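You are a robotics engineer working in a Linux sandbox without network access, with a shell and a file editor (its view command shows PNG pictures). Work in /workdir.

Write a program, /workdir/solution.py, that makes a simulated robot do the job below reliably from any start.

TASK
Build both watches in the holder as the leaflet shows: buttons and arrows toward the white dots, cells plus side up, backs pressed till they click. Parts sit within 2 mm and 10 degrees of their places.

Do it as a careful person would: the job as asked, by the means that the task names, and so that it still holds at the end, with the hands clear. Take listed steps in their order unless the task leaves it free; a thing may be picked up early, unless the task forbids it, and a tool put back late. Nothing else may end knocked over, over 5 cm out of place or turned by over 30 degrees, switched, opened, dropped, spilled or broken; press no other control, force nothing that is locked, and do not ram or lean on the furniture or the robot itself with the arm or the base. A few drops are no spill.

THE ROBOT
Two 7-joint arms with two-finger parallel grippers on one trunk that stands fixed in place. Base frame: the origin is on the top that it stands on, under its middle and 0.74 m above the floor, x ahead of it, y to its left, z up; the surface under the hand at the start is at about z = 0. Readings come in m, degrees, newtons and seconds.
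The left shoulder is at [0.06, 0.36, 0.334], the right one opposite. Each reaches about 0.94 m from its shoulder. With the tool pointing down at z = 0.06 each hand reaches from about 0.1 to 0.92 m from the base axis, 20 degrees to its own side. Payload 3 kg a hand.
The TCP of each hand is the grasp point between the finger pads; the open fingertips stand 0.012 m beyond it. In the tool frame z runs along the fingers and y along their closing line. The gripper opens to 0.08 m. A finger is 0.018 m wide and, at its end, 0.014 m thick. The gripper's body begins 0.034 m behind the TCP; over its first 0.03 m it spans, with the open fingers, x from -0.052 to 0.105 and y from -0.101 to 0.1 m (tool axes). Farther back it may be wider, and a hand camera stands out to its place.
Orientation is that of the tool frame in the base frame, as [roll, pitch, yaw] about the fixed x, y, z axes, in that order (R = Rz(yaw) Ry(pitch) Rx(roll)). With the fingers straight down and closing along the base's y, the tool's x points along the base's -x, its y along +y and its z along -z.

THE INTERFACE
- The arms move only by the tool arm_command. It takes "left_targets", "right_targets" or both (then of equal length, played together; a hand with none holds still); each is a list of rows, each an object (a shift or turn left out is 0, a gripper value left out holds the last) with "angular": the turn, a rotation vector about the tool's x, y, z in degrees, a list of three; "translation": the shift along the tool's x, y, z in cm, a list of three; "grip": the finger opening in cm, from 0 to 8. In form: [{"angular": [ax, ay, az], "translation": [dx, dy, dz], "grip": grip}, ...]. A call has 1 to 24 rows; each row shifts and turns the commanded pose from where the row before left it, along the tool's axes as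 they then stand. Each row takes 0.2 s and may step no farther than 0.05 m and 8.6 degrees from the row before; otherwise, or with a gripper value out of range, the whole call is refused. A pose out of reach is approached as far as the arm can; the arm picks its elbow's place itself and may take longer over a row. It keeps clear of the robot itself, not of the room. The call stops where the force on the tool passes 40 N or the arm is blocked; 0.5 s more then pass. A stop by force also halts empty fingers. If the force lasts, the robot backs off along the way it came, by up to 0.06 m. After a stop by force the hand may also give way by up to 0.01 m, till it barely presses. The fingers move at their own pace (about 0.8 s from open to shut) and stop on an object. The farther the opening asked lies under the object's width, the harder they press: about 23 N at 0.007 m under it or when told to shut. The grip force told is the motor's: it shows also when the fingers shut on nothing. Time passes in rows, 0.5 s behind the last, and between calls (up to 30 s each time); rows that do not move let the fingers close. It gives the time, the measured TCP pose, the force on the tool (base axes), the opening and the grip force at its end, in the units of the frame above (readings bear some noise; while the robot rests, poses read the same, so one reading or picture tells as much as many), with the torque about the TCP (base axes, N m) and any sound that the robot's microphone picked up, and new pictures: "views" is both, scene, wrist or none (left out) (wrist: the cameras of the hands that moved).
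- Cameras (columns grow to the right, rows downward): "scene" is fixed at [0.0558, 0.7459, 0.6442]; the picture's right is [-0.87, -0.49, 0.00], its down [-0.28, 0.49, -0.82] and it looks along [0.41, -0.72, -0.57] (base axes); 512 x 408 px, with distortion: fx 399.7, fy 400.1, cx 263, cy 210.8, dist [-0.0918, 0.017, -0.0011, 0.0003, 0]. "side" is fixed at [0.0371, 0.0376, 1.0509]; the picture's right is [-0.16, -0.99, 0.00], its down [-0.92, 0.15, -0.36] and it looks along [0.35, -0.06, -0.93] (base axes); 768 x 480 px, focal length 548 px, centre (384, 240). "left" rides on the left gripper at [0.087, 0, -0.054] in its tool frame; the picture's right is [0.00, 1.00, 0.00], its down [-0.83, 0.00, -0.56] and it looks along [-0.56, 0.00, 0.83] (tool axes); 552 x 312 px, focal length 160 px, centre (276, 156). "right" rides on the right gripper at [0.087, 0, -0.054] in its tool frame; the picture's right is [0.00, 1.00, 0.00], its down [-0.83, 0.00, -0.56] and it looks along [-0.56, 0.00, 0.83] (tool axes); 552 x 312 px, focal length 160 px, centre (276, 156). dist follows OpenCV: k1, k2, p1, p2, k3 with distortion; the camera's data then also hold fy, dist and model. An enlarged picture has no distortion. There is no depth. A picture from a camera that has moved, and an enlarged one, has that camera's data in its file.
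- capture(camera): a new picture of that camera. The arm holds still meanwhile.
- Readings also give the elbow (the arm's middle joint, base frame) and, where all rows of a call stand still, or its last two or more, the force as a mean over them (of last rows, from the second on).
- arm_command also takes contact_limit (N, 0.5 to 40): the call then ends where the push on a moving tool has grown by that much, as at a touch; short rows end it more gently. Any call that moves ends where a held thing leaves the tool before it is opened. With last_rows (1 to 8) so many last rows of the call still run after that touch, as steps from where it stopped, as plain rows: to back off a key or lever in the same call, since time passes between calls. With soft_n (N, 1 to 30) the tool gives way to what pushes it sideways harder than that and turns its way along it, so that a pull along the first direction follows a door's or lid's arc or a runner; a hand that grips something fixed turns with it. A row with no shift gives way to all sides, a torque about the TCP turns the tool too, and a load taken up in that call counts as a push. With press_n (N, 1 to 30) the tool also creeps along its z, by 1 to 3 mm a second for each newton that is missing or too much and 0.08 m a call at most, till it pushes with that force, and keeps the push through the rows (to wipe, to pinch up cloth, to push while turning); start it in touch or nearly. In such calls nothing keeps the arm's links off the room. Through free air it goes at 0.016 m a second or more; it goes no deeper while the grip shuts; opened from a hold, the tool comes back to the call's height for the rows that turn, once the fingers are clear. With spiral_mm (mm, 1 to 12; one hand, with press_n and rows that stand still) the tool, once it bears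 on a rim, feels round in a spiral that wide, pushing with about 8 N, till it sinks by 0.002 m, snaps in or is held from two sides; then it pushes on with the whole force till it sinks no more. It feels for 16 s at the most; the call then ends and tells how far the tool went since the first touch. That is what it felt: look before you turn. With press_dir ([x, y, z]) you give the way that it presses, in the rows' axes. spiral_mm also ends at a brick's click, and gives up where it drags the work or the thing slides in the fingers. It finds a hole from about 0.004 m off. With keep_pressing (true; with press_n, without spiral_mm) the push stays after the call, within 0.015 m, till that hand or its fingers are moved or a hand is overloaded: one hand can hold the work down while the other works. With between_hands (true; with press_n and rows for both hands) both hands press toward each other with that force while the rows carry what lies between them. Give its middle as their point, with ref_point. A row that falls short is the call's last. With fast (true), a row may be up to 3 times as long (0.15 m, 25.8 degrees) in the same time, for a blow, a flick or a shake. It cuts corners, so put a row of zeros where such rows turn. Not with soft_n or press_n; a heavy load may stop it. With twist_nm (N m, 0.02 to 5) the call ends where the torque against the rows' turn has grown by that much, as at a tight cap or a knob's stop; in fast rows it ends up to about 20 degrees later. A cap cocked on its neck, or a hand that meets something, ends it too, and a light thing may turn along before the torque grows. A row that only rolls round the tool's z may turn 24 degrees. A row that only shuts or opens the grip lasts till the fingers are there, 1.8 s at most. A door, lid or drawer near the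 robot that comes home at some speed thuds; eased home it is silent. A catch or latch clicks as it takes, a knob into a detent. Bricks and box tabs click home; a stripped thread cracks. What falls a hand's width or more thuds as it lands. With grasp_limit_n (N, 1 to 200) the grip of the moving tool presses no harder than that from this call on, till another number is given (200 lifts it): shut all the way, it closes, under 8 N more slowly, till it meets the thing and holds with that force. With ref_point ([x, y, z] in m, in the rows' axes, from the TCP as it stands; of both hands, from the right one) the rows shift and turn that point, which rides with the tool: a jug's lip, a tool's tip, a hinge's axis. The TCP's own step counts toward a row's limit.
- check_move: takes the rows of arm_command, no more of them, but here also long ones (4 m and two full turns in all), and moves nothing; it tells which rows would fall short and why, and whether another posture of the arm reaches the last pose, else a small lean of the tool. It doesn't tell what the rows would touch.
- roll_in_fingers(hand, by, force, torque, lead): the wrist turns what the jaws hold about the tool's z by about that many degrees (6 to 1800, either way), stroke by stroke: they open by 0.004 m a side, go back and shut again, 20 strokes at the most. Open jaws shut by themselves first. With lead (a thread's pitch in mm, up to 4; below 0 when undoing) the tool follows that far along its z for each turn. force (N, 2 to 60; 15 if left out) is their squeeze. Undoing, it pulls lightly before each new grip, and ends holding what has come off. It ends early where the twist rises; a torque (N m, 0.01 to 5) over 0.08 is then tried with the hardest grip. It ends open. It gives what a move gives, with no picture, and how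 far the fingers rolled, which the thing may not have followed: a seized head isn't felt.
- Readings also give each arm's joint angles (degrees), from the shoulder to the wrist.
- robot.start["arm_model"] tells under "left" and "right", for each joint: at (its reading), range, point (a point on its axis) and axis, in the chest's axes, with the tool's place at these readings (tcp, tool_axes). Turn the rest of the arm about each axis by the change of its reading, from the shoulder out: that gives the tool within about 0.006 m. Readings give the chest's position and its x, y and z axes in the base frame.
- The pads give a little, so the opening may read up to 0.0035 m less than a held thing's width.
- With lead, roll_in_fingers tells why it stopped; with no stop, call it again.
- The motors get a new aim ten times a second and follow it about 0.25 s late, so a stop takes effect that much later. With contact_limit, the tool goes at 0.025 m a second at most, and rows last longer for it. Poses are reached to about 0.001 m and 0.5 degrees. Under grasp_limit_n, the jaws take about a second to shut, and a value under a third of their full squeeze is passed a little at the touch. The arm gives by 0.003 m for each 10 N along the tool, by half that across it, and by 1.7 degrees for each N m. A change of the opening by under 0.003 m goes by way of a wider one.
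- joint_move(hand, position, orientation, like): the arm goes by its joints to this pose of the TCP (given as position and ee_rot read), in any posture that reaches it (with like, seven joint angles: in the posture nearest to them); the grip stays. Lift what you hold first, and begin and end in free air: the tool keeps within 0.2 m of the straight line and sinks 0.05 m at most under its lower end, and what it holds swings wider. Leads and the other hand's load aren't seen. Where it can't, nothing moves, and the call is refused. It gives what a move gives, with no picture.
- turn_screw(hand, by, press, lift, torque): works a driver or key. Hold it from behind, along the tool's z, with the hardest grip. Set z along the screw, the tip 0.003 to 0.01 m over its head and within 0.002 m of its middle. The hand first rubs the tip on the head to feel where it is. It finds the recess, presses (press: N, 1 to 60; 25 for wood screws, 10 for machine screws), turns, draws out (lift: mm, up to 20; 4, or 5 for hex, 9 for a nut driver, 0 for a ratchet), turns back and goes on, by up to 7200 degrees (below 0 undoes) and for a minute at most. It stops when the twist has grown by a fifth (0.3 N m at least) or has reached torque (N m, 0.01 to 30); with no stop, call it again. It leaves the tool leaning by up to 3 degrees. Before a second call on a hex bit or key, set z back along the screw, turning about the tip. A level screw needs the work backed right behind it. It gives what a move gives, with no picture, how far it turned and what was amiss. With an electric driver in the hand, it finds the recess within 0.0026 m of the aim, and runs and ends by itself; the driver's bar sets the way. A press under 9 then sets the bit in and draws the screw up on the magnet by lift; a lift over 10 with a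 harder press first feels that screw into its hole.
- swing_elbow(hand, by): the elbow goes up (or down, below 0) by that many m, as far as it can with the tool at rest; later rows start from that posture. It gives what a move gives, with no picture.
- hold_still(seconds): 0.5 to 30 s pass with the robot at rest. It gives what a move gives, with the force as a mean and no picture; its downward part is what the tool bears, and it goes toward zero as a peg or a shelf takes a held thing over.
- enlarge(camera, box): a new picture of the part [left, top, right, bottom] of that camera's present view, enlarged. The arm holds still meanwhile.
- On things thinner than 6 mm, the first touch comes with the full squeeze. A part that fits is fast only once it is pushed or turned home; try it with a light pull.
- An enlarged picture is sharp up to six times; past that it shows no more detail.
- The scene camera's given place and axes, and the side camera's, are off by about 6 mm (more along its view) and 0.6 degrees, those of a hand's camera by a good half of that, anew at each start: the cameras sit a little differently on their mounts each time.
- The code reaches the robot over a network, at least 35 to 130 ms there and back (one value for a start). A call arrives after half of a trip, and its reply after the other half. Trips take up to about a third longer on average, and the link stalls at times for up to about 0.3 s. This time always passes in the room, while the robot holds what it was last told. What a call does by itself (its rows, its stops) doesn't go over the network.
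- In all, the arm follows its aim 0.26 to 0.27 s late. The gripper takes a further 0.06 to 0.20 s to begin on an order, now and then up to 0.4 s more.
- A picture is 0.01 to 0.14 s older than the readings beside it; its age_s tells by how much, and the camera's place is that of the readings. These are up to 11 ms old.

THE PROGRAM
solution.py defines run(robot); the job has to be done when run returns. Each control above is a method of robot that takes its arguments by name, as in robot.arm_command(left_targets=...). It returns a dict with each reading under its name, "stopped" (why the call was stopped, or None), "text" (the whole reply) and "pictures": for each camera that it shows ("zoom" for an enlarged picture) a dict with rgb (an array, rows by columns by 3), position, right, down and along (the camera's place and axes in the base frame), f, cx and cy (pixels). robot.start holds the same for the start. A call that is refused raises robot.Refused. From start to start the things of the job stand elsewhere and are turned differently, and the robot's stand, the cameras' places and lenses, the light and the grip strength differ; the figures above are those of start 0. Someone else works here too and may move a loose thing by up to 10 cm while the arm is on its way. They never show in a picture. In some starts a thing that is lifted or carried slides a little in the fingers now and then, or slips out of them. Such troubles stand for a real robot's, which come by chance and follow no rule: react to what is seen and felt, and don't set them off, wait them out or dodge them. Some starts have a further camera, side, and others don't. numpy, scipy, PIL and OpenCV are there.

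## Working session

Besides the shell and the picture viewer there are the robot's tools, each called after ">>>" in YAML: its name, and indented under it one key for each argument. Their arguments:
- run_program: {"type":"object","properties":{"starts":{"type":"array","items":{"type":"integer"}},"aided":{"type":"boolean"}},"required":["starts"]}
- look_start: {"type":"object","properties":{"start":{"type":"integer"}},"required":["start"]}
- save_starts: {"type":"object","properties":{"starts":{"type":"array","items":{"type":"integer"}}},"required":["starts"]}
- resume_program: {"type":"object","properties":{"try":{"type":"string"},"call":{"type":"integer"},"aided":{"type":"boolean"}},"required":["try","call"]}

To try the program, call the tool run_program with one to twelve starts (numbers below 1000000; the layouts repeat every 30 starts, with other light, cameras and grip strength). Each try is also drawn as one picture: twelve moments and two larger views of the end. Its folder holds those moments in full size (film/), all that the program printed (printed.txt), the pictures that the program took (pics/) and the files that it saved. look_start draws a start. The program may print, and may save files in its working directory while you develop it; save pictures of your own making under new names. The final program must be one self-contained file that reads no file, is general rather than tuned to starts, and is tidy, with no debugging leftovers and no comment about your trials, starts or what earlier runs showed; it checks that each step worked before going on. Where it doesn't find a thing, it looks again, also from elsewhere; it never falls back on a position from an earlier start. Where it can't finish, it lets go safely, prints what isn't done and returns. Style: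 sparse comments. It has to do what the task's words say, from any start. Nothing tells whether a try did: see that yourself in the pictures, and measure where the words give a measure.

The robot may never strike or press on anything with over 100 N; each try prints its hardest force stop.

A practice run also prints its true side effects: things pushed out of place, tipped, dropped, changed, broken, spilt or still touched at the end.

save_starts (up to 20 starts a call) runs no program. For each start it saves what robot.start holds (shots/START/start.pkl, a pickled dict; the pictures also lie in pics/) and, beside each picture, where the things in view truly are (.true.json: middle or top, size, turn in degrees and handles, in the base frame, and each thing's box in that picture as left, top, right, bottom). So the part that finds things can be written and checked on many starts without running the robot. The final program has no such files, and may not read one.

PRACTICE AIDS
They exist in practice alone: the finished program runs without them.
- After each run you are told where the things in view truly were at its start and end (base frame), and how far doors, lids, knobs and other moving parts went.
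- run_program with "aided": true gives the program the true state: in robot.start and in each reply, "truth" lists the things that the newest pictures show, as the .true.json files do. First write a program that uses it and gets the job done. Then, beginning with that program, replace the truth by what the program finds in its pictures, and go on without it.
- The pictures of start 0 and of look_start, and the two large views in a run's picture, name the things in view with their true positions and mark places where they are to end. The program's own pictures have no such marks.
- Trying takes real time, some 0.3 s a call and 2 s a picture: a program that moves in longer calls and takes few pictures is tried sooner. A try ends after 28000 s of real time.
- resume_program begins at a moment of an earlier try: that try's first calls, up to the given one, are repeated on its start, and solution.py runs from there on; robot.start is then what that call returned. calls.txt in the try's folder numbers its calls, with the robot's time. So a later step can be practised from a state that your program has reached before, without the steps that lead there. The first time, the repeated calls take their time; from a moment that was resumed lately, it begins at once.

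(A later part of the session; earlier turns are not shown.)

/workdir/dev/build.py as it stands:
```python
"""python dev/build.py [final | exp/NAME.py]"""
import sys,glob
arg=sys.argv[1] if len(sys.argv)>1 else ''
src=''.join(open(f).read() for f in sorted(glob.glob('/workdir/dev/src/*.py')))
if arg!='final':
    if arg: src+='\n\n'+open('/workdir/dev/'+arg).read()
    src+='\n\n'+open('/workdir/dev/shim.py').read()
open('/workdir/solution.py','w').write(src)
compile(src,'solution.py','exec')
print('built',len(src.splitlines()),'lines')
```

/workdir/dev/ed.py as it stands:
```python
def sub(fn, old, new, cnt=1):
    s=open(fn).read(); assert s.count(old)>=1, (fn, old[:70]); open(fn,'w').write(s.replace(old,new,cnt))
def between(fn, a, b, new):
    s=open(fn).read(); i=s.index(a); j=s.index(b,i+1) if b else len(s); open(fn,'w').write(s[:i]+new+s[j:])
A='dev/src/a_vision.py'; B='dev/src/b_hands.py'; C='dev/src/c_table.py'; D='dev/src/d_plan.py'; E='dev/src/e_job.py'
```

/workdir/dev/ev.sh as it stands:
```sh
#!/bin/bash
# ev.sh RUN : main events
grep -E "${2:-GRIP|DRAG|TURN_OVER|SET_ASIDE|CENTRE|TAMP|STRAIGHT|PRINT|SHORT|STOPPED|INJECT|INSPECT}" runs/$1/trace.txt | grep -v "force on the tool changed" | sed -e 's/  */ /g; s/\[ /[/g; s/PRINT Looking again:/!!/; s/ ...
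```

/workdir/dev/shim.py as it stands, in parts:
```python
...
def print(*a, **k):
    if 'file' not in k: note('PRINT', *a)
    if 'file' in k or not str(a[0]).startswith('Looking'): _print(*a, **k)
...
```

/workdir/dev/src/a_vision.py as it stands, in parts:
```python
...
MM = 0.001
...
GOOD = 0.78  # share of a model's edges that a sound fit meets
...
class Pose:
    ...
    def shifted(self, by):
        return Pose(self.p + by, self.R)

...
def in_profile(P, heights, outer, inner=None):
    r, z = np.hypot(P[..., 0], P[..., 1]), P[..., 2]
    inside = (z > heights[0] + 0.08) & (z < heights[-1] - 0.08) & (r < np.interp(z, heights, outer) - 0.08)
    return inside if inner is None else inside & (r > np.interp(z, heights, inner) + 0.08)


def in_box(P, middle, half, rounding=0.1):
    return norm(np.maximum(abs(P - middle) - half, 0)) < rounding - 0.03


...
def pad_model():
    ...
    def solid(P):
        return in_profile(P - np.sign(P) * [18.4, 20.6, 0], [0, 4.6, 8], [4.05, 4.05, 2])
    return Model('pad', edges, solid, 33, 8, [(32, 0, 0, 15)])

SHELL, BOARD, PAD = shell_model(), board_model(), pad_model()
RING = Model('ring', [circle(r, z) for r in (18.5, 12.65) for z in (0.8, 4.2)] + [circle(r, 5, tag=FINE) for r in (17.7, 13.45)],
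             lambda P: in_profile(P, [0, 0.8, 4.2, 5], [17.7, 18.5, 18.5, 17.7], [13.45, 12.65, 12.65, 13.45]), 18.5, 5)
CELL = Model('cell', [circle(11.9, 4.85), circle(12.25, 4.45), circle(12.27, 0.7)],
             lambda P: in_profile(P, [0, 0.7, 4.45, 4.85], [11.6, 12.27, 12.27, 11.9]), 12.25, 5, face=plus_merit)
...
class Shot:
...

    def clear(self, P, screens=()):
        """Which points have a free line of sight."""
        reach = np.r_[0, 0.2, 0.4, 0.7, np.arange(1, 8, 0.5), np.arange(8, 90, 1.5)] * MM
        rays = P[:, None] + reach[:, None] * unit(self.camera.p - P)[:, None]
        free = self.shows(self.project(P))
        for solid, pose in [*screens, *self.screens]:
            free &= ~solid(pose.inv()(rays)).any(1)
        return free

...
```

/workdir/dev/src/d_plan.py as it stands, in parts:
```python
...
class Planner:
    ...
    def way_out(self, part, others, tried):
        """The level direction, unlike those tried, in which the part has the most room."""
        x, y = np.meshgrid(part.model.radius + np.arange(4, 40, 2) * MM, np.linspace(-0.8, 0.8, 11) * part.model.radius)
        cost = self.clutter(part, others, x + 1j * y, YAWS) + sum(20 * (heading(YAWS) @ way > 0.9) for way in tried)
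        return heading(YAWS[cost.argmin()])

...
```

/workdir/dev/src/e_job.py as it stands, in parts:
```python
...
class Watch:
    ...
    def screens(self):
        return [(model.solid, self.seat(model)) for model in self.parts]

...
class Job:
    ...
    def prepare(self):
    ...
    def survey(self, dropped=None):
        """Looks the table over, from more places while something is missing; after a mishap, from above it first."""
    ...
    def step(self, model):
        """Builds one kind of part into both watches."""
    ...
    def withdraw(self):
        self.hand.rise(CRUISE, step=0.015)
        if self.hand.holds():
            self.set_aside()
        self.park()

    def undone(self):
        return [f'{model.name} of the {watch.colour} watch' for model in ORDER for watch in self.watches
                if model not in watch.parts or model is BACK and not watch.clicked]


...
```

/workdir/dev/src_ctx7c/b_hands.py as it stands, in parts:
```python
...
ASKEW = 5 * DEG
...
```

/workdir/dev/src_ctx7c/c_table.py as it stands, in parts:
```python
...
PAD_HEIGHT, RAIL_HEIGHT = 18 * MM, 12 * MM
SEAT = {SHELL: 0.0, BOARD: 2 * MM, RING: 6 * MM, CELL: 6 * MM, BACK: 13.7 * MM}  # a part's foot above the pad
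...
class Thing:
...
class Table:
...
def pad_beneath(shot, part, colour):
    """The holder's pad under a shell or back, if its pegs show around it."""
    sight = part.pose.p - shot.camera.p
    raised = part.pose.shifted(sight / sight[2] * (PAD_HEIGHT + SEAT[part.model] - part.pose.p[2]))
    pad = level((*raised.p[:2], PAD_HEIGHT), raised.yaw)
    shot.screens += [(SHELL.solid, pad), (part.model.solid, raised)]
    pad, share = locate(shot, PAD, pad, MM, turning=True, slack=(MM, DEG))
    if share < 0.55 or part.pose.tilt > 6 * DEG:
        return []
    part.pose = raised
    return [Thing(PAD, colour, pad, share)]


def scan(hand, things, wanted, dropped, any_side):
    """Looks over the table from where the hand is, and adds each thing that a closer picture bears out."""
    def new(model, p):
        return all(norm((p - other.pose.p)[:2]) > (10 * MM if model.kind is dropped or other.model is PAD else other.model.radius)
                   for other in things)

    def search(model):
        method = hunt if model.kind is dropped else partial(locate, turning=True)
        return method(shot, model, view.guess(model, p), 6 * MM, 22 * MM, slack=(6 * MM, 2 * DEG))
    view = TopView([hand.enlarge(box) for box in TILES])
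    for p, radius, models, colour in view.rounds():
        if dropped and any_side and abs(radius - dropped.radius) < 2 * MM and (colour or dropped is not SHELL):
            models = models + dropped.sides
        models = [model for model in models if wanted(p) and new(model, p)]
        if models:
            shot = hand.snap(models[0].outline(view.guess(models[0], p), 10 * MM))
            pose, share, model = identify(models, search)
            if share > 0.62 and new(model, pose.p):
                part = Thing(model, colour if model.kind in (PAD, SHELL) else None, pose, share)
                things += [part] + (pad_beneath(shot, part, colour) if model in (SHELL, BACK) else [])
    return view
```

```bash
cd /workdir; sed -n 1,290p dev/src/e_job.py
```

```text
# ---------------------------------------------------------------- the job

ORDER = (SHELL, BOARD, RING, CELL, BACK)
STATIONS = (0.32, -0.15), (0.32, 0.27)
FURTHER_STATIONS = (0.38, 0.06), (0.36, 0.5), (0.24, 0.06), (0.36, -0.42)
PITCH = 90 * MM  # from the teal place to the orange one
CLICKED = 12.7 * MM  # the back's foot above the pad


class Watch:
    """One of the holder's two places: the pose of its pad, or of the shell on it, and the parts built in."""

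    def __init__(self, colour, side):
        self.colour, self.side, self.pose, self.parts, self.clicked = colour, side, None, [], False

    def seat(self, model):
        return self.pose.shifted(UP * SEAT[model])

    def screens(self):
        return [(model.solid, self.seat(model)) for model in self.parts]

    def contains(self, thing):
        return norm((thing.pose.p - self.pose.p)[:2]) < 10 * MM and thing.model.kind in (*self.parts, BOARD, RING, CELL)


def seated(model, offset):
    loose = 2 if model is CELL else 1  # a cell shows few edges, and lies far off if it is not home
    return (norm(offset.p[:2]) < 1.8 * MM * loose and offset.tilt < 3.2 * DEG * loose
            and -2 * MM < (offset.p[2] - SEAT[model]) / loose < 1.1 * MM and (not model.keyed or abs(offset.yaw) < 5 * DEG))


def hand_over(giver, taker):
    """The taker grips the giver's part from its far side."""
    model = giver.load.model.kind
    part = giver.pose @ giver.load.pose @ Pose(UP * model.height, turn((np.pi, 0, 0)))
    grasp = Pose(part(UP * (TIPS[model] - MM)), taker.aim.R) @ Pose((0, 0, -TIP))
    for back in (25, 15, 12):
        taker.go(grasp @ Pose((0, 0, -back * MM)), step=0.02, contact_limit=6)
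    taker.move(grasp, step=0.02, contact_limit=6)
    taker.load, taker.lost = Thing(model, giver.load.colour, taker.pose.inv() @ part), False
    taker.grip(0)
    if not taker.holds():
        raise Trouble(f'the {taker.name} hand did not get the {model.name}')
    giver.load = None


class Job:
    def __init__(self, robot):
        self.hands = [Hand(robot, name) for name in ('left', 'right')]
        self.watches = [Watch('orange', 1), Watch('teal', -1)]
        self.planner, self.hand = Planner(), self.hands[0]
        self.loose, self.doubts, self.holder_seen, self.target = [], [], False, None

    # ---- getting about

    def way_to(self, stance):
        shun = [watch.pose.p for watch in self.watches if self.hand.holds() and norm(watch.pose.p[:2] - stance[:2]) > 0.03]
        return route(self.hand, self.planner.table.leaflet if self.planner.table else level((0.4, 0, 0)), stance, shun)

    def travel(self, stance, **options):
        self.hand.go(*self.way_to(stance), **options)
        self.hand.lean = stance[4]

    def reaches(self, p, yaw, lean):
        """Whether the working hand can come down on a point; if not, the planner takes note."""
        if self.hand.can_reach([*self.way_to(above(p, yaw, lean)), down(p, yaw, lean)]):
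            return True
        if self.hand.contorted() and not self.hand.parked and not self.hand.holds():
            self.park()
            return self.reaches(p, yaw, lean)
        self.planner.avoid(self.hand, p, yaw, [lean])
        return False

    def approach(self, p, yaw, lean, **options):
        """Takes the working hand to above a point, unless that is out of its reach."""
        reached = self.reaches(p, yaw, lean)
        if reached:
            self.travel(above(p, yaw, lean), **options)
        return reached

    def park(self):
        if not self.hand.parked:
            self.travel(stances(self.hand.rest, 0, 0), grip=OPEN)
            if self.hand.contorted():
                self.hand.straighten()
            self.hand.parked = True

    def other(self):
        return next(hand for hand in self.hands if hand is not self.hand)

    def use(self, hand):
        if hand is not self.hand:
            self.park()
            self.hand = hand

    def hover(self, watch, height, closing=np.zeros(3)):
        """Brings whichever hand suits over a watch, such that its fingertips can get down to this height."""
        p = watch.pose.p + UP * (height + TIP)
        for _ in range(40):
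            _, hand, yaw, lean = self.planner.stand(self.hands, p, closing=closing)
            self.use(hand)
            if self.approach(p, yaw, lean, grip=0.07):
                return
        raise Trouble('no hand reaches the holder')

    def obstacles(self):
        return self.loose + [Thing(model, None, watch.pose) for watch in self.watches for model in [PAD, *watch.parts[:1]]]

    # ---- finding things

    def prepare(self):
        for self.hand in self.hands:
            self.hand.go(down((*self.hand.pose.p[:2], self.hand.rest[2]), 0), down(self.hand.rest, 0), grip=OPEN)
            for yaw in (0, 25, -25, 50):
                self.hand.go(down(self.hand.rest, yaw * DEG * self.hand.side))
                if self.hand.calibrate():
                    break
            self.hand.parked, self.hand.posture = True, self.hand.joints

    def survey(self, dropped=None):
        """Looks the table over, from more places while something is missing; after a mishap, from above it first."""
        things, views = [], []
        here = [tuple(np.clip(self.hand.pose.p[:2] + (0.06, 0), (0.25, -0.4), (0.45, 0.45)))] if dropped else []
        first = here + sorted(STATIONS, key=lambda xy: abs(xy[1] - self.hand.pose.p[1]))
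        for stations in (first, *zip(FURTHER_STATIONS)):
            for number, xy in enumerate(stations):
                if norm(xy - self.hand.shoulder[:2]) > 0.72 and not self.hand.holds():
                    self.use(self.other())

                def wanted(p):
                    away = norm(p[:2] - np.array(stations[number:]))
                    return away[0] < min(0.35, away.min() + 0.03) and norm(p[:2]) > 0.06
                if self.approach(np.array([*xy, 0.33]), 0, 20 * DEG):
                    views.append(scan(self.hand, things, wanted, dropped, stations is not first))
            if views:
                self.planner.table = Table(views)
                self.take_stock([thing for thing in things if not self.planner.table.printed(thing.pose.p)])
                if not self.missing():
                    break
        if not self.holder_seen:
            raise Trouble('the holder is nowhere to be seen')

    def take_stock(self, things):
        """Tells the holder's two places from the loose parts."""
        pads = [thing for thing in things if thing.model is PAD and abs(thing.pose.p[2] - PAD_HEIGHT) < 8 * MM]
        options = []
        for pad in pads:
            for watch, other in (self.watches, self.watches[::-1]):
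                beside = pad.pose @ Pose((PITCH * other.side, 0, 0))
                mates = [mate.pose for mate in pads if norm((mate.pose.p - beside.p)[:2]) < 12 * MM]
                if pad.colour == watch.colour or mates and not pad.colour:
                    options.append((pad.share + len(mates), {watch: pad.pose, other: [*mates, beside][0]}))
        self.holder_seen = bool(options)
        if options:
            for watch, pose in max(options, key=lambda option: option[0])[1].items():
                watch.pose = level((*pose.p[:2], PAD_HEIGHT), pose.yaw)
            self.loose = [thing for thing in things
                          if thing.model is not PAD and not any(watch.contains(thing) for watch in self.watches)]

    def trust(self, part):
        """How sure a sighting is; each closer look that found nothing there counts against it."""
        misses = sum(model is part.model.kind and norm((p - part.pose.p)[:2]) < 0.02 for model, p in self.doubts)
        return min(part.share, 0.85) - 0.15 * (misses + (abs(part.pose.p[2] - RAIL_HEIGHT) > 0.028))

    def missing(self):
        parts = [part for part in self.loose if self.trust(part) > 0.72] + [self.hand.load] * self.hand.holds()
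        known = [part.model.kind for part in parts] + [model for watch in self.watches for model in watch.parts]
        return [model for model in ORDER if known.count(model) < 2] + [PAD] * (not self.holder_seen)

    def see(self, part, span, search=hunt):
        """Updates a loose part's pose, and which side is up, from where the hand stands."""
        shot = self.hand.snap(part.model.outline(part.pose, span + 5 * MM))
        shot.screens += [screen for watch in self.watches for screen in watch.screens()[:1]]
        pose, share, model = identify([part.model, *part.model.sides], lambda side: search(shot, side, part.pose, span, 1.6 * span))
        if share < 0.68:
            self.doubts.append((model.kind, part.pose.p))
            raise Trouble(f'the {model.name} is not where it was')
        part.pose, part.share, part.model = pose, share, model

    def see_load(self, watch=None, span=0.0):
        """Updates the pose of what the hand holds, and of the watch it is meant for; tells whether it is held well."""
        hand, load = self.hand, self.hand.load
        if not hand.holds():
            raise Trouble(f'the {load.model.name} has left the fingers')
        part = hand.pose @ load.pose
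        base = SHELL if watch and watch.parts else PAD
        around = [base.outline(watch.pose, span + 4 * MM)] if watch else []
        shot = hand.snap(np.vstack([load.model.outline(part, 9 * MM), *around]))
        shot.screens += watch.screens() if watch else []
        part, load.share = follow(shot, load.model, part, 8 * MM, 6 * MM)
        if load.share > 0.6:
            load.pose = hand.pose.inv() @ part
        if watch and hand.holds_well():
            shot.screens = [shot.screens[0], (load.model.solid, part), *watch.screens()[1:]]
            self.see_base(shot, watch, base, span)
        return hand.holds_well()

    def see_base(self, shot, watch, base, span):
        slack = (max(span / 4, 0.4 * MM), 0.5 * DEG + 1.5 * DEG * (span > 2 * MM))
        pose, share = locate(shot, base, watch.pose, span, min(span, 2 * MM), slack=slack)
        if share > (0.5 if base is PAD else 0.6):
            watch.pose = pose
        elif span > 2 * MM:
            raise Trouble('the holder is not where it was')

    def inspect(self, watch, model):
        """The pose of such a part in or on the watch, relative to its pad or shell; None if none is seen."""
        shot = self.hand.snap(PAD.outline(watch.pose, 12 * MM))
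        fingers, below = shot.screens, watch.screens()[:ORDER.index(model)]
        shot.screens = fingers + below
        part, share = locate(shot, model, watch.seat(model), 3 * MM, 3 * MM, True, (MM, 3 * DEG))
        if share < 0.8:
            part, share = max((part, share), hunt(shot, model, watch.pose.shifted(UP * 12 * MM), 22 * MM, 14 * MM), key=lambda r: r[1])
        if share < 0.7:
            return None
        if not seated(model, watch.pose.inv() @ part):
            base = PAD if model in (SHELL, BACK) else SHELL
            shot.screens = fingers + [(model.solid, part)] + below[base is SHELL:]
            self.see_base(shot, watch, base, 6 * MM)
        return watch.pose.inv() @ part

    # ---- handling

    def fetch(self, part, watch):
        """Gets the part into a hand, by other grips and by dragging it clear if the fingers are blocked."""
        blocked, ways = [], []
        for _ in range(80):
            others = [thing for thing in self.obstacles() if thing is not part]
            cost, hand, yaw, lean = self.planner.grip(self.hands, part, others, watch.pose, blocked)
            if cost > 10 * TOO_COSTLY or len(blocked) > 7:
                break
            self.use(hand)
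            before, grasp = part.pose, grasp_pose(part.model, part.pose, yaw, lean)
            if not (self.foresee(part, watch, yaw, lean) and self.approach(grasp.p, yaw, lean, grip=part.model.opening)):
                continue
            self.see(part, 13 * MM)
            change = abs(rotvec(part.pose.R @ before.R.T))
            if norm(change[:2]) > 5 * DEG or change[2] > 8 * DEG and part.model.keyed:
                continue
            if self.pick(part, yaw, lean):
                return
            blocked.append(yaw)
            if len(blocked) > 2 and part.pose.p[2] < RAIL_HEIGHT - 3 * MM:
                ways.append(self.planner.way_out(part, others, ways))
                self.drag(part, ways[-1])
                if norm((part.pose.p - before.p)[:2]) > 12 * MM:
                    blocked, ways = [], [-ways[-1]]
        self.doubts.append((part.model.kind, part.pose.p))
        raise Trouble(f'no grip on the {part.model.name} works')

    def foresee(self, part, watch, yaw, lean):
        """False if this grip is meant to go straight to the seat, but the arm would not get there."""
        cost, yaw = np.ravel(self.planner.place_cost(self.hand, part, watch.pose, np.array([yaw]), lean))
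        return cost > TOO_COSTLY or not part.lies_right or self.reaches(grasp_pose(SHELL, watch.pose, yaw, lean).p, yaw, lean)

    def drag(self, part, way):
        """Draws a hemmed-in part this way, with the shut fingertips on its leading half."""
        p = part.pose.p + way * part.model.radius + UP * (part.model.height + TIP)
        _, hand, yaw, lean = self.planner.stand(self.hands, p, closing=way)
        self.use(hand)
        if not self.approach(p, yaw, lean, grip=0):
            return
        if hand.move(down(p + UP * 15 * MM, yaw, lean), step=0.02, contact_limit=6):
            hand.move(down(p - UP * 4 * MM, yaw, lean), step=1.5 * MM, contact_limit=3)
        if hand.pose.p[2] < p[2] + 3 * MM + 9 * MM * abs(np.sin(lean)):
            start = hand.pose
            hand.move(start.shifted(way * 30 * MM), step=2 * MM, press_n=4, contact_limit=10)
            part.pose = part.pose.shifted((hand.pose.p - start.p) * (0.6, 0.6, 0))
        hand.rise(CRUISE, step=0.015)
        hand.grip(0.07)
        self.see(part, 20 * MM)

    def pick(self, part, yaw, lean):
        hand, model = self.hand, part.model
        clearance = model.height - TIPS[model.kind] + 4 * MM + 9 * MM * np.sin(part.pose.tilt)
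        clearance += 9 * MM * abs(np.sin(lean))
        if hand.move(grasp_pose(model, part.pose, yaw, lean).shifted(UP * clearance), step=0.02, contact_limit=6):
            self.see(part, 2 * MM, follow)
            hand.lower(grasp_pose(model, part.pose, yaw, lean), 1.2 * MM, 0.6 * MM)
        if hand.pose.p[2] > grasp_pose(model, part.pose, yaw, lean).p[2] + 1.6 * MM:
            hand.rise(CRUISE)
            return False
        held = hand.pose.inv() @ part.pose
        if not hand.grip(0):
            hand.grip(model.opening)
            hand.rise(CRUISE, step=0.015)
            return False
        hand.load, hand.lost = Thing(part.model, part.colour, held), False
```

```bash
cd /workdir; sed -n 290,560p dev/src/e_job.py
```

```text
        hand.load, hand.lost = Thing(part.model, part.colour, held), False
        self.loose.remove(part)
        hand.rise(CRUISE, step=0.015)
        self.see_load()
        return True

    def deliver(self, watch):
        """Takes the held part to its seat; False if this grip won't do for that."""
        hand, load = self.hand, self.hand.load
        for _ in range(6):
            part = Thing(load.model, load.colour, hand.pose @ load.pose)
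            cost, yaw = np.ravel(self.planner.place_cost(hand, part, watch.pose, np.array([hand.yaw]), hand.lean))
            if cost > TOO_COSTLY or not hand.holds_well():
                break
            if self.approach(self.release_pose(watch, yaw).p, yaw, hand.lean, step=0.03):
                return self.put(watch, yaw)
        return False

    def release_pose(self, watch, yaw):
        """The tool's pose with the held part over its seat, as low as the fingers allow."""
        load, lean = self.hand.load, self.hand.lean
        if load.model.keyed:
            yaw += wrap(watch.pose.yaw - (down((0, 0, 0), yaw, lean) @ load.pose).yaw)
        tool = down((0, 0, 0), yaw, lean)
        foot = tool(load.pose.p)
        height = SEAT[load.model] + 0.3 * MM
        if load.model is not SHELL:
            height = max(height, SHELL.height + 0.7 * MM + foot[2] + TIP + 9 * MM * abs(np.sin(lean)))
        return tool.shifted(watch.pose.p + UP * height - foot)

    def put(self, watch, yaw):
        hand, model = self.hand, self.hand.load.model
        if not self.see_load(watch, 7 * MM):
            return False
        hand.go(self.release_pose(watch, yaw).shifted(UP * (11 if model is SHELL else 5) * MM), step=0.015, contact_limit=6)
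        if not self.see_load(watch, 2 * MM):
            return False
        for attempt in range(5):
            hand.lower(self.release_pose(watch, yaw), 0.45 * MM, 0.6 * MM)
            if not self.see_load(watch, MM):
                break
            goal = self.release_pose(watch, yaw)
            miss, twist = goal.p - hand.pose.p, norm(rotvec(goal.R.T @ hand.pose.R))
            if norm(miss[:2]) < (0.6 + 0.1 * attempt) * MM and miss[2] > -1.5 * MM and twist < 1.5 * DEG:
                return True
            hand.go(goal.shifted(UP * 4 * MM))
        return False

    def release(self):
        self.hand.grip(min(OPEN, max(self.hand.width, 2 * self.hand.load.model.radius) + 7 * MM))
        self.hand.load = None
        self.hand.rise(CRUISE, step=0.015)

    def set_aside(self):
        """Lays the held part on the bare table, from where it can be taken anew."""
        hand, load, things = self.hand, self.hand.load, self.obstacles()
        for _ in range(8):
            spot = level(self.planner.free_spot(hand, self.hands, things, self.target.pose.p))
            p = grasp_pose(load.model, spot).p
            _, _, yaw, lean = self.planner.stand([hand], p, [hand.lean])
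            if self.approach(p, yaw, lean, step=0.03):
                break
            things.append(Thing(load.model, None, spot))
        else:
            raise Trouble(f'there is no place to put the {load.model.name} down')
        if hand.move(down(p + UP * (10 if hand.holds_well() else 25) * MM, yaw, lean), step=0.015, contact_limit=3):
            hand.move(down(p + UP * 1.2 * MM, yaw, lean), step=1.5 * MM, contact_limit=3)
        part = hand.pose @ load.pose
        self.release()
        self.loose.append(Thing(load.model, load.colour, level((*part.p[:2], 0), part.yaw)))
        self.see(self.loose[-1], 13 * MM)

    def turn_over(self):
        """Rights the held part by passing it to the other hand, the two pointing at each other."""
        giver, taker = self.hand, self.other()
        rolls = {giver: 0, taker: np.pi / 2}
        width = giver.load.model.opening
        for self.hand, roll in rolls.items():
            self.travel(stances(self.hand.berth, roll * self.hand.side, 0), grip=width if self.hand is taker else None)
        try:
            for hand, roll in rolls.items():
                hand.go(hand.sideways(0.1, roll))
            giver.go(giver.sideways(0, 0) @ Pose(R=turn(np.cross(UP, giver.load.pose.R[:, 2]))), step=0.02)
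            hand_over(giver, taker)
        finally:
            for self.hand in sorted(rolls, key=Hand.holds):
                if not self.hand.holds():
                    self.hand.load = None
                    self.hand.grip(width)
                self.hand.go(self.hand.sideways(0.1, rolls[self.hand]), down(self.hand.berth, rolls[self.hand] * self.hand.side))
                if not self.hand.holds():
                    self.park()
        self.see_load()

    def confirm(self, watch, model):
        """Checks on a part that should be in the watch, and sees to it if it lies badly; False if it isn't there."""
        for _ in range(6):
            offset = self.inspect(watch, model)
            if offset is None:
                return False
            if seated(model, offset):
                watch.pose = watch.pose @ offset if model is SHELL else watch.pose
                watch.parts.append(model)
                return True
            if model in (SHELL, BACK) or norm(offset.p[:2]) > 15 * MM or offset.p[2] + TIPS[model] > SHELL.height:
                self.loose.append(Thing(model, watch.colour if model is SHELL else None, watch.pose @ offset))
                return True
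            if offset.p[2] + model.height + model.radius * np.sin(offset.tilt) > SHELL.height + 1.3 * MM:
                self.centre(watch, model, offset)
            else:
                self.tamp(watch, model, offset)
        raise Trouble(f'the {model.name} of the {watch.colour} watch does not settle')

    def reach_in(self, watch, height):
        """The tool's pose with the fingertips on the watch's axis, this high above the pad."""
        return down(watch.pose.p + UP * height, self.hand.yaw, self.hand.lean) @ Pose((0, 0, -TIP))

    def centre(self, watch, model, offset):
        """Closes the fingers just above the rim, to push in a part that has caught on an edge."""
        height = SHELL.height + 0.7 * MM
        self.hover(watch, height, watch.pose.R @ unit(offset.p * (1, 1, 0)))
        self.inspect(watch, model)
        self.hand.lower(self.reach_in(watch, height + 9 * MM * abs(np.sin(self.hand.lean))), 0.5 * MM, 0.5 * MM)
        self.hand.grip(2 * model.radius)
        self.hand.grip(2 * model.radius + 12 * MM)
        self.hand.rise(CRUISE, step=0.015)

    def touch(self, watch, height):
        """Sets the shut fingertips on what lies in the watch, about this high above the pad."""
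        self.hand.go(self.reach_in(watch, max(height, SHELL.height) + 12 * MM), step=0.015, grip=0)
        self.hand.lower(self.reach_in(watch, max(height, SHELL.height) + 3 * MM), 0.8 * MM, MM)
        self.hand.move(self.reach_in(watch, height - 4 * MM), step=1.5 * MM, contact_limit=3)

    def tamp(self, watch, model, offset):
        """Presses lightly on a part inside the shell and rocks it, turning it to its key if it has one."""
        self.hover(watch, SEAT[model] + model.height)
        offset = self.inspect(watch, model) or offset
        self.touch(watch, SEAT[model] + model.height)
        twist = np.clip(offset.yaw, -60 * DEG, 60 * DEG) if model.keyed else 0
        shift = watch.pose.R @ offset.p * (-1, -1, 0)
        shift *= min(1, 2.5 * MM / (norm(shift) + 1e-9))
        start = self.hand.pose.shifted(shift)
        self.hand.move(*(start.spun(twist + rock * DEG) for rock in (0, 3, -3, 0)), step=MM, press_n=4)
        self.hand.rise(CRUISE, step=0.015)
        self.hand.grip(0.05)

    def press(self, watch):
        """Presses the back with the shut fingertips, harder step by step, till it clicks."""
        self.hover(watch, SEAT[BACK] + BACK.height)
        hand, clicks = self.hand, self.hand.clicks
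        back = self.inspect(watch, BACK)
        if back is None or not seated(BACK, back):
            raise Trouble(f'the back of the {watch.colour} watch is not where it was')
        self.touch(watch, SEAT[BACK] + BACK.height)
        for force in (11, 15, 20, 26):
            hand.command([STILL] * 6, press_n=force, press_dir=(-UP @ hand.pose.R).tolist())
            if hand.clicks > clicks:
                break
        hand.rise(CRUISE, step=0.015)
        hand.grip(0.05)
        back = self.inspect(watch, BACK)
        watch.clicked = hand.clicks > clicks or bool(back) and seated(BACK, back) and back.p[2] < CLICKED + 0.4 * MM
        if not watch.clicked:
            raise Trouble(f'the back of the {watch.colour} watch has not clicked')

    # ---- the leaflet's steps

    def waiting(self, model):
        return [watch for watch in self.watches if model not in watch.parts]

    def advance(self, model):
        """Takes one part of this kind a step nearer to its place."""
        if not self.hand.holds():
            pairs = [(part, watch) for part in self.loose for watch in self.waiting(model)
                     if part.model.kind is model and part.colour in (None, watch.colour) and self.trust(part) > 0.45]
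            if not pairs:
                raise Trouble(f'a {model.name} is missing')
            part, self.target = min(pairs, key=lambda pair: norm(pair[0].pose.p - pair[1].pose.p) - 20 * self.trust(pair[0]))
            self.fetch(part, self.target)
        if not self.hand.load.model.upright and self.hand.holds_well():
            self.turn_over()
        try:
            if not self.deliver(self.target):
                return self.set_aside()
        except Trouble:
            if not self.hand.load or self.hand.holds() or norm((self.hand.pose.p - self.target.pose.p)[:2]) > 0.025:
                raise
        self.release()
        if not self.confirm(self.target, model):
            raise Trouble(f'the {model.name} is not in the {self.target.colour} watch')

    def recover(self, model, again):
        """Finds out how things stand after a mishap."""
        self.hand.rise(CRUISE, step=0.015)
        if not self.hand.holds():
            self.hand.load = None
            self.hand.grip(OPEN)
        self.survey(model)
        if self.hand.holds():
            if again:
                self.set_aside()
            return
        for watch in self.waiting(model):
            if model in self.missing():
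                self.hover(watch, SHELL.height)
                self.confirm(watch, model)

    def step(self, model):
        """Builds one kind of part into both watches."""
        mishaps, unsure = 0, False
        for _ in range(50):
            try:
                unpressed = [watch for watch in self.watches if BACK in watch.parts and not watch.clicked]
                if unsure:
                    self.recover(model, mishaps > 1)
                    unsure = False
                elif unpressed and not self.hand.holds():
                    self.press(unpressed[0])
                elif self.waiting(model):
                    self.advance(model)
                else:
                    return
            except Trouble as trouble:
                mishaps, unsure = mishaps + 1, True
                self.planner.avoid(self.hand, self.hand.pose.p, self.hand.yaw, price=2)
                if mishaps > 11:
                    raise
                print(f'Looking again: {trouble}.')
        raise Trouble(f'a {model.name} cannot be built in')

    def withdraw(self):
        self.hand.rise(CRUISE, step=0.015)
        if self.hand.holds():
            self.set_aside()
        self.park()

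    def undone(self):
        return [f'{model.name} of the {watch.colour} watch' for model in ORDER for watch in self.watches
                if model not in watch.parts or model is BACK and not watch.clicked]


def run(robot):
    job = Job(robot)
    try:
        job.prepare()
        job.survey()
        for model in ORDER:
            job.step(model)
    except (Trouble, robot.Refused) as trouble:
        print(f'Giving up: {trouble}.')
    try:
        job.withdraw()
    except (Trouble, robot.Refused) as trouble:
        print(f'The hand is not back at rest: {trouble}.')
    print(f'Not done: {", ".join(job.undone())}.' if job.undone() else 'Both watches are built.')
```

```bash
cd /workdir; ls runs | tail -12; W=140 dev/ev.sh 031 | head -90
```

```text
029_start63
029_start64
029_start86
030_start43
030_start44
030_start46
030_start47
030_start49
030_start53
030_start55
030_start58
031_start53grep: runs/031/trace.txt: No such file or directory
```

```bash
cd /workdir; cat dev/ev.sh dev/t.sh; W=150 dev/ev.sh 031_start53 | head -90; ls runs/031_start53
```

```text
#!/bin/bash
# ev.sh RUN : main events
grep -E "${2:-GRIP|DRAG|TURN_OVER|SET_ASIDE|CENTRE|TAMP|STRAIGHT|PRINT|SHORT|STOPPED|INJECT|INSPECT}" runs/$1/trace.txt | grep -v "force on the tool changed" | sed -e 's/  */ /g; s/\[ /[/g; s/PRINT Looking again:/!!/; s/stopped in row/row/; s/; the commanded.*//; s/ None / /; s/hand did not get through//; s/the held thing left the tool/SLIP/' | cut -c1-${W:-120}
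t () 
{ 
    awk -v a=$2 -v b=$3 '$1>=a && $1<=b' runs/$1/trace.txt | grep -v -E 'hunt<|scan<|pad_b' | sed -e 's/  */ /g; s/stopped in row/row/; s/; the commanded.*//; s/the force on the tool changed by as much as was asked/TOUCH/; s/ move / /; s/\[ /[/g' | cut -c1-140
}
 757.1 c39 GRIP cell [293.5 -84.6 -13.5] y-0.0 t[-0.2 -0.3] cost 5.9 right yaw 90 lean 0
 771.6 c45 !! the cell is not where it was.
 823.1 c93 STRAIGHTEN right [353.5 -567.9 336. ] [-39.9 -33.9 4.2 150.6 2.6 63.6 -37.7]
 834.2 c110 GRIP cell [278.9 -221.7 -2.6] y0.0 t[-0.3 0.7] cost 0.1 left yaw -20 lean 0
 873.4 c136 INSPECT orange cell [-2.1 1.4 3.8] y0.0 t[0.7 -0.2] seated True
 873.4 c136 GRIP cell [270.5 207.1 18. ] y-4.7 t[20. 23.] cost 0.4 right yaw 50 lean 0
 885.0 c141 !! the cell is not where it was.
 961.1 c219 INSPECT teal cell seated None
 961.1 c219 GRIP cell [293.3 -84.7 -13.3] y-0.0 t[-0.2 -0.3] cost 5.8 left yaw -90 lean 0
 977.7 c226 GRIP cell [292.5 -84.6 1.7] y-0.0 t[0.3 0.3] cost 7.4 left yaw -75 lean 0
 985.5 c232 GRIP cell [292.1 -84.9 1.3] y-0.0 t[0.7 1.1] cost 7.9 left yaw -105 lean 0
1007.1 c246 DRAG 
1007.1 c246 GRIP cell [323. -88.1 -0.1] y0.0 t[-0.4 -0. ] cost 3.2 left yaw -95 lean 0
1021.3 c252 GRIP cell [322.9 -88.4 -0.2] y0.0 t[0.5 -0.7] cost 4.5 left yaw -80 lean 0
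1029.4 c258 GRIP cell [323.1 -88.3 -0.1] y0.0 t[-0. -0.2] cost 8.4 left yaw -110 lean 0
1047.3 c271 DRAG 
1047.3 c271 GRIP cell [323. -89.4 -1.5] y0.0 t[1.2 -0.3] cost 8.1 left yaw -65 lean 0
1072.4 c284 DRAG 
1072.4 c284 GRIP cell [322.5 -88.3 0.3] y0.0 t[1.3 -0.4] cost 9.1 left yaw 5 lean 0
1089.8 c297 DRAG 
1089.8 c297 GRIP cell [322.6 -88.7 0.2] y0.0 t[1.6 0.1] cost 9.4 left yaw -90 lean 0
1100.3 c303 !! the cell is not where it was.
1170.8 c375 INSPECT teal cell seated None
1170.8 c375 GRIP cell_u [352.7 182.4 36.7] y-2.4 t[18.5 12.1] cost 0.2 right yaw 35 lean 0
1176.0 c378 !! the cell is not where it was.
1196.1 c408 GRIP cell [362.7 163.8 34.1] y-3.7 t[15.6 27.2] cost 0.4 right yaw 60 lean 0
1206.9 c411 !! the cell is not where it was.
1289.9 c488 INSPECT teal cell seated None
1289.9 c488 GRIP cell [324.4 -87.3 -10.9] y-0.0 t[-0. 0.2] cost 2.1 right yaw 95 lean 0
1303.9 c494 !! the cell is not where it was.
1358.0 c545 STRAIGHTEN right [355. -566.1 329.8] [-40.8 -33.8 5.5 151.4 3.5 62.3 -37.9]
1388.7 c573 INSPECT teal cell seated None
1388.7 c573 GRIP cell [61.7 260.8 32.3] y-2.2 t[13.5 21. ] cost 189.6 right yaw 95 lean -27
1388.7 c573 !! no grip on the cell works.
1439.4 c620 STRAIGHTEN right [354.8 -565.3 331.8] [-40.8 -34. 5.5 151.3 3.3 62.6 -38. ]
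1470.6 c648 INSPECT teal cell seated None
1470.6 c648 GRIP cell [49.4 -277.2 19.4] y-0.0 t[0. -1.] cost 2437.1 left yaw -85 lean -27
1470.6 c648 !! no grip on the cell works.
1498.4 c692 GRIP cell [370.9 197.6 -8.8] y-3.9 t[17.5 16.4] cost 9.7 right yaw 40 lean 0
1514.7 c695 !! the cell is not where it was.
1566.3 c742 STRAIGHTEN right [351.4 -566.1 332.6] [-40.9 -34.5 5.3 151.5 3.2 62.9 -37.6]
1598.2 c772 INSPECT teal cell seated None
1598.2 c772 GRIP cell [284.6 249.3 29.9] y0.0 t[-2.5 -0.3] cost 0.4 right yaw 85 lean 0
1606.0 c776 !! the cell is not where it was.
1690.1 c852 INSPECT teal cell seated None
1690.1 c852 GRIP cell [502.5 2.7 27.6] y2.5 t[30.4 -8. ] cost 6.8 right yaw -5 lean -27
1695.5 c855 !! the cell is not where it was.
1769.1 c929 INSPECT teal cell seated None
1769.1 c929 GRIP cell [324.4 -87.2 -10.9] y-0.0 t[0. 0.2] cost 4.1 right yaw 100 lean 0
1781.2 c935 GRIP cell [323. -88. -0.4] y0.0 t[0.2 0.2] cost 6.5 right yaw 90 lean 0
1795.0 c943 PRINT mishaps 11
1795.0 c943 PRINT sim 1795.0 real 1401 cpu 455 calls 943 pictures 613
calls.txt
film
film.png
log.pkl
pics
printed.txt
solution.py
trace.txt
```

```bash
cd /workdir; cp -r dev/src dev/src_ctx8a; python - <<'EOF'
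import sys; sys.path.insert(0,'dev')
from ed import *
# (a) keep parts on or above the table
sub(A, '''    def clear(self, P, screens=()):''', '''    def at_height(self, pose, z):
        """The pose moved along the line of sight to this height."""
        sight = pose.p - self.camera.p
        return pose.shifted(sight / sight[2] * (z - pose.p[2]))

    def above_table(self, pose):
        return pose if pose.p[2] > -MM else self.at_height(pose, 0)

    def clear(self, P, screens=()):''')
sub(C, '''    sight = part.pose.p - shot.camera.p
    raised = part.pose.shifted(sight / sight[2] * (PAD_HEIGHT + SEAT[part.model] - part.pose.p[2]))
''', '''    raised = shot.at_height(part.pose, PAD_HEIGHT + SEAT[part.model])
''')
sub(C, '''            if share > 0.62 and new(model, pose.p):
                part = Thing(model, colour if model.kind in (PAD, SHELL) else None, pose, share)
''', '''            if share > (0.62 if model.kind is not CELL or pose.tilt < 2 * ASKEW else GOOD) and new(model, pose.p):
                part = Thing(model, colour if model.kind in (PAD, SHELL) else None, shot.above_table(pose), share)
''')
sub(E, '''        part.pose, part.share, part.model = pose, share, model
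''', '''        part.pose, part.share, part.model = shot.above_table(pose), share, model
''')
# (b) the holder's block hides things beside it
sub(A, '''        return in_profile(P - np.sign(P) * [18.4, 20.6, 0], [0, 4.6, 8], [4.05, 4.05, 2])
''', '''        pegs = in_profile(P - np.sign(P) * [18.4, 20.6, 0], [0, 4.6, 8], [4.05, 4.05, 2])
        return pegs | in_box(P, (0, 0, -10), (45, 39, 8.5))
''')
sub(E, '''        shot.screens += [screen for watch in self.watches for screen in watch.screens()[:1]]
''', '''        shot.screens += [screen for watch in self.watches for screen in [(PAD.solid, watch.pose), *watch.screens()[:1]]]
''')
# (d)
sub(D, '''part.model.radius + np.arange(4, 40, 2) * MM, np.linspace''', '''part.model.radius + np.geomspace(4, 100, 30) * MM, np.linspace''')
sub(E, '''            if len(blocked) > 2 and part.pose.p[2] < RAIL_HEIGHT - 3 * MM:''', '''            if (len(blocked) > 2 or ways) and part.pose.p[2] < RAIL_HEIGHT - 3 * MM:''')
# (e)
sub(E, '''        return min(part.share, 0.85) - 0.15 * (misses + (abs(part.pose.p[2] - RAIL_HEIGHT) > 0.028))''',
 '''        return min(part.share - 0.15 * (misses + (part.pose.p[2] > 0.04)), 0.85)''')
EOF
cat > dev/exp/r1.py <<'EOF'
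def run(robot):
    job = Job(robot)
    job.watches[1].parts = [SHELL, BOARD, RING]; job.watches[0].parts = [SHELL, BOARD, RING]
    job.hand = job.hands[1]
    job.prepare(); job.survey(CELL)
    try:
        job.step(CELL)
    except Trouble as t:
        print('gave up', t)
    job.withdraw()
    print(job.undone())
EOF
python dev/build.py exp/r1.py; grep -n "scan" runs/031_start53/trace.txt | grep -i "cell" | awk '{print $0}' | sed -e 's/  */ /g' | cut -c1-120 | awk '{ for(i=1;i<=NF;i++) if ($i=="moved") s=$(i-1); if (s>0.62) print }' | head -50
```

```text
built 1557 lines
8: 740.9 c14 #6 scan<survey cell [ 554.6 -271.2 33.6] y1.1 t[ 3.6 -27.2] 0.93 moved [-12.8 -5.9 21.6]
9: 740.9 c15 #7 scan<survey cell [ 551.1 -222. 39.6] y-0.8 t[ 9.5 -35.8] 0.94 moved [-12.3 -9.5 27.6]
15: 746.6 c24 #14 scan<survey cell [293.5 -84.6 -13.5] y-0.0 t[-0.2 -0.3] 1.07 moved [ 2.6 3.5 -25.5]
16: 746.6 c25 #15 scan<survey cell [ 278.8 -221.9 -2.8] y0.0 t[-0.4 0.8] 1.07 moved [ 0.9 -3. -14.8]
17: 746.6 c26 #16 scan<survey cell [ 601.8 -183.4 -3. ] y-0.0 t[0.3 1.1] 0.83 moved [ 11.7 -1.4 -15. ]
18: 746.6 c27 #17 scan<survey cell [ 609. -133.7 8.4] y0.0 t[ 0.5 -0.5] 0.81 moved [ 2.8 -0.6 -3.6]
57: 781.0 c56 #36 scan<survey cell [292.3 -86.8 -11.2] y0.0 t[-0. 0.3] 1.15 moved [ 0.3 0.2 -23.2]
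59: 786.8 c63 #41 scan<survey cell [ 278.9 -221.7 -2.6] y0.0 t[-0.3 0.7] 1.10 moved [ 0.9 -2.8 -14.6]
60: 786.8 c64 #42 scan<survey cell [ 602.2 -182.9 -3.4] y0.0 t[0.2 1. ] 0.83 moved [ 12. -1.9 -15.4]
61: 786.8 c65 #43 scan<survey cell [ 600.2 -133.5 17.8] y0.0 t[ 0.5 -0.8] 0.84 moved [-5.9 -0.5 5.8]
71: 800.3 c83 #57 scan<survey cell [591.9 -54. 5.9] y-6.4 t[10.3 13.7] 0.96 moved [ 3.6 -1.3 -6.1]
72: 800.3 c84 #58 scan<survey cell [571.8 19.4 5.9] y-0.0 t[2.4 3.8] 0.83 moved [ 3.5 -0.7 -6.1]
74: 800.3 c85 #59 scan<survey cell [574. 66.4 23.1] y0.0 t[ 0.6 -0.1] 0.80 moved [-8.3 -0.6 11.1]
76: 800.3 c86 #60 scan<survey cell [365.5 184.4 28.9] y-7.7 t[29.7 13.3] 0.70 moved [-5.4 -8.2 16.9]
77: 800.3 c86 #60 scan<survey cell_u [363.6 178.3 48.6] y-5.1 t[24.4 16.5] 0.72 moved [ -7.2 -14.4 36.6]
78: 800.3 c87 #61 scan<survey cell [ 657.9 -139.8 12.4] y3.4 t[-17.7 26.8] 0.63 moved [ 4.7 -4.3 0.4]
80: 800.3 c88 #62 scan<survey cell [645.6 -1.6 28.5] y-4.0 t[-36.6 7. ] 0.72 moved [-11.6 4.2 16.5]
82: 800.3 c89 #63 scan<survey cell [673.2 -38.8 -7.3] y-6.0 t[-23.1 -20. ] 0.83 moved [ 21.1 -4. -19.3]
84: 800.3 c90 #64 scan<survey cell [ 584.5 -103.5 -5.3] y-1.4 t[ 8.8 19.1] 0.88 moved [ 11.1 -7.9 -17.3]
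85: 800.3 c91 #65 scan<survey cell [660.1 100.3 8.9] y-11.5 t[-20.3 -38. ] 0.74 moved [ 7. 4.4 -3.1]
95: 834.2 c108 #76 scan<survey cell [270.5 207.1 18. ] y-4.7 t[20. 23.] 0.74 moved [-3.2 -0.5 6. ]
96: 834.2 c108 #76 scan<survey cell_u [276.7 215.6 -2.7] y-3.3 t[17.7 16.2] 0.69 moved [ 2.9 8. -14.7]
97: 834.2 c109 #77 scan<survey cell [ 54.4 281.5 -10.7] y2.2 t[-5.6 26.7] 0.66 moved [ -4.9 6. -22.7]
98: 834.2 c109 #77 scan<survey cell_u [ 56.6 277.8 -3.9] y0.1 t[-5. 27.1] 0.71 moved [ -2.7 2.4 -15.9]
176: 906.8 c168 #105 scan<survey cell [293.3 -84.7 -13.3] y-0.0 t[-0.2 -0.3] 1.07 moved [ 2.4 3.5 -25.3]
177: 906.8 c169 #106 scan<survey cell [ 604.4 -133.5 13.1] y0.0 t[ 0.7 -0.5] 0.85 moved [-0.7 -0.5 1.1]
178: 906.8 c170 #107 scan<survey cell [ 602.1 -183.1 -3.6] y-0.0 t[0.4 1.1] 0.83 moved [ 12.9 -2.1 -15.6]
182: 906.8 c174 #111 scan<survey cell [ 64.2 -275.9 22.4] y-4.3 t[26.2 14.6] 0.69 moved [ 3.7 -0.2 10.4]
184: 917.5 c181 #116 scan<survey cell [587.6 -52.7 11.1] y-4.8 t[11.4 13.2] 0.92 moved [ 0.3 0. -0.9]
185: 917.5 c182 #117 scan<survey cell [579.9 18.6 -7.6] y3.2 t[1.9 0.5] 0.82 moved [ 11.5 -1.5 -19.6]
187: 917.5 c183 #118 scan<survey cell [577. 66.4 18.2] y0.0 t[ 0.4 -0.2] 0.79 moved [-4.3 0.4 6.2]
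189: 917.5 c184 #119 scan<survey cell [370.1 186.6 37.7] y-0.0 t[-2.1 -1.7] 0.65 moved [-1.8 -6.1 25.7]
190: 917.5 c184 #119 scan<survey cell_u [364.5 180. 43.4] y-6.9 t[25.1 16.3] 0.72 moved [ -7.3 -12.6 31.4]
191: 917.5 c185 #120 scan<survey cell [644.2 -1.7 29.1] y-4.1 t[-36.1 6.8] 0.71 moved [-7.9 1.1 17.1]
192: 917.5 c185 #120 scan<survey cell_u [634.3 -0. 38.6] y-0.2 t[-6.8 -0. ] 0.64 moved [-17.9 2.8 26.6]
193: 917.5 c186 #121 scan<survey cell [669.4 100.9 -3.6] y-8.6 t[-21.3 -36.4] 0.75 moved [ 17.3 5. -15.6]
195: 917.5 c187 #122 scan<survey cell [669.9 -38.5 -4.4] y-6.7 t[-24.3 -21.1] 0.80 moved [ 18.8 -2.7 -16.4]
197: 917.5 c188 #123 scan<survey cell [ 585. -104. -6.3] y-0.4 t[14. 18.4] 0.89 moved [ 11.6 -7.4 -18.3]
200: 933.9 c196 #128 scan<survey cell [373. 216.6 11.6] y0.0 t[2.2 0.7] 0.64 moved [ 0.2 6.8 -0.4]
207: 943.0 c205 #135 scan<survey cell [279.4 214.1 -7.4] y0.0 t[-0.2 1.7] 0.66 moved [ 5.7 6.5 -19.4]
208: 943.0 c205 #135 scan<survey cell_u [262.9 193.8 50.4] y-5.1 t[26.2 19.8] 0.72 moved [-10.8 -13.8 38.4]
211: 943.0 c207 #137 scan<survey cell [ 60.6 266.8 21.9] y-0.2 t[ 7.4 15.8] 0.67 moved [ 1.3 -7.6 9.9]
215: 953.8 c215 #142 scan<survey cell [292.1 -80.8 -6.8] y0.0 t[-0.1 0.2] 0.88 moved [ 0.1 15. -18.8]
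216: 953.8 c216 #143 scan<survey cell [ 564.4 -267. 26.4] y-2.8 t[-10.2 -32.2] 0.76 moved [-7.8 -1.6 14.4]
406:1109.4 c315 #166 scan<survey cell [321.2 -88.7 -11.7] y0.0 t[-0. -0.] 1.15 moved [ 0.2 0.3 -23.7]
407:1109.4 c316 #167 scan<survey cell [643.2 34.7 25.2] y-2.4 t[-34.5 -12.9] 0.73 moved [-9. -5. 13.2]
409:1115.8 c323 #172 scan<survey cell [ 611.5 -132.8 2.9] y0.0 t[ 0.4 -0.5] 0.84 moved [ 8.4 0.3 -9.1]
410:1115.8 c324 #173 scan<survey cell [ 599.6 -182.7 -3.4] y-0.0 t[0.2 0.9] 0.83 moved [ 12.5 -1.8 -15.4]
418:1127.4 c340 #185 scan<survey cell [590.7 -54.1 3.7] y-2.8 t[10.6 13.6] 0.92 moved [ 5.4 -2.4 -8.3]
419:1127.4 c341 #186 scan<survey cell [574.8 19.5 -2. ] y-0.0 t[ 0.4 -0.1] 0.80 moved [ 8.5 -0.6 -14. ]
```

>>> resume_program:
  try: "030_start53"
  call: 656
  aided: true

```text
start 53: the program ran to its end; ended at 1650 s after 843 calls; force stops 1, the hardest at 40 N; side effects: none; picture: runs/032_start53/film.png
truly, at the start (base frame, m): twin case holder middle [0.33, -0.033, 0.013], turned -175.0 degrees; teal watch shell middle [0.242, 0.122, 0.007], turned -136.0 degrees; green display board middle [0.406, -0.15, 0.014], turned -65.0 degrees; white spacer ring middle [0.34, -0.151, 0.015], turned -90.0 degrees; coin cell middle [0.278, -0.151, 0.015], turned -90.0 degrees; orange watch shell middle [0.452, 0.353, 0.007], turned 139.0 degrees; green display board middle [0.406, -0.218, 0.014], turned -110.0 degrees; white spacer ring middle [0.34, -0.219, 0.015], turned -90.0 degrees; coin cell middle [0.278, -0.219, 0.015], turned -50.0 degrees; steel back cover middle [0.38, 0.2, 0.015], turned -102.0 degrees; steel back cover middle [0.286, 0.22, 0.015], turned -102.0 degrees; watch leaflet middle [0.606, -0.106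, 0.133], turned -90.0 degrees; case tray middle [0.341, 0.245, 0.006], turned -102.0 degrees; movement tray middle [0.34, -0.185, 0.006], turned -90.0 degrees
truly, at the end (base frame, m): twin case holder middle [0.33, -0.033, 0.013], turned -175.0 degrees; teal watch shell middle [0.374, -0.029, 0.025], turned -175.0 degrees; green display board middle [0.377, -0.029, 0.022], turned -176.0 degrees; white spacer ring middle [0.376, -0.029, 0.026], turned -103.0 degrees; coin cell middle [0.292, -0.087, 0.003], turned -130.0 degrees; orange watch shell middle [0.285, -0.036, 0.025], turned -173.0 degrees; white spacer ring middle [0.286, -0.037, 0.026], turned -90.0 degrees; coin cell middle [0.286, -0.036, 0.026], turned -50.0 degrees; steel back cover middle [0.38, 0.2, 0.015], turned -102.0 degrees; steel back cover middle [0.286, 0.22, 0.015], turned -102.0 degrees
gave up a cell is missing
['cell of the teal watch', 'back of the orange watch', 'back of the teal watch']
mishaps 11
sim 1649.8 real 1182 cpu 401 calls 843 pictures 579
```

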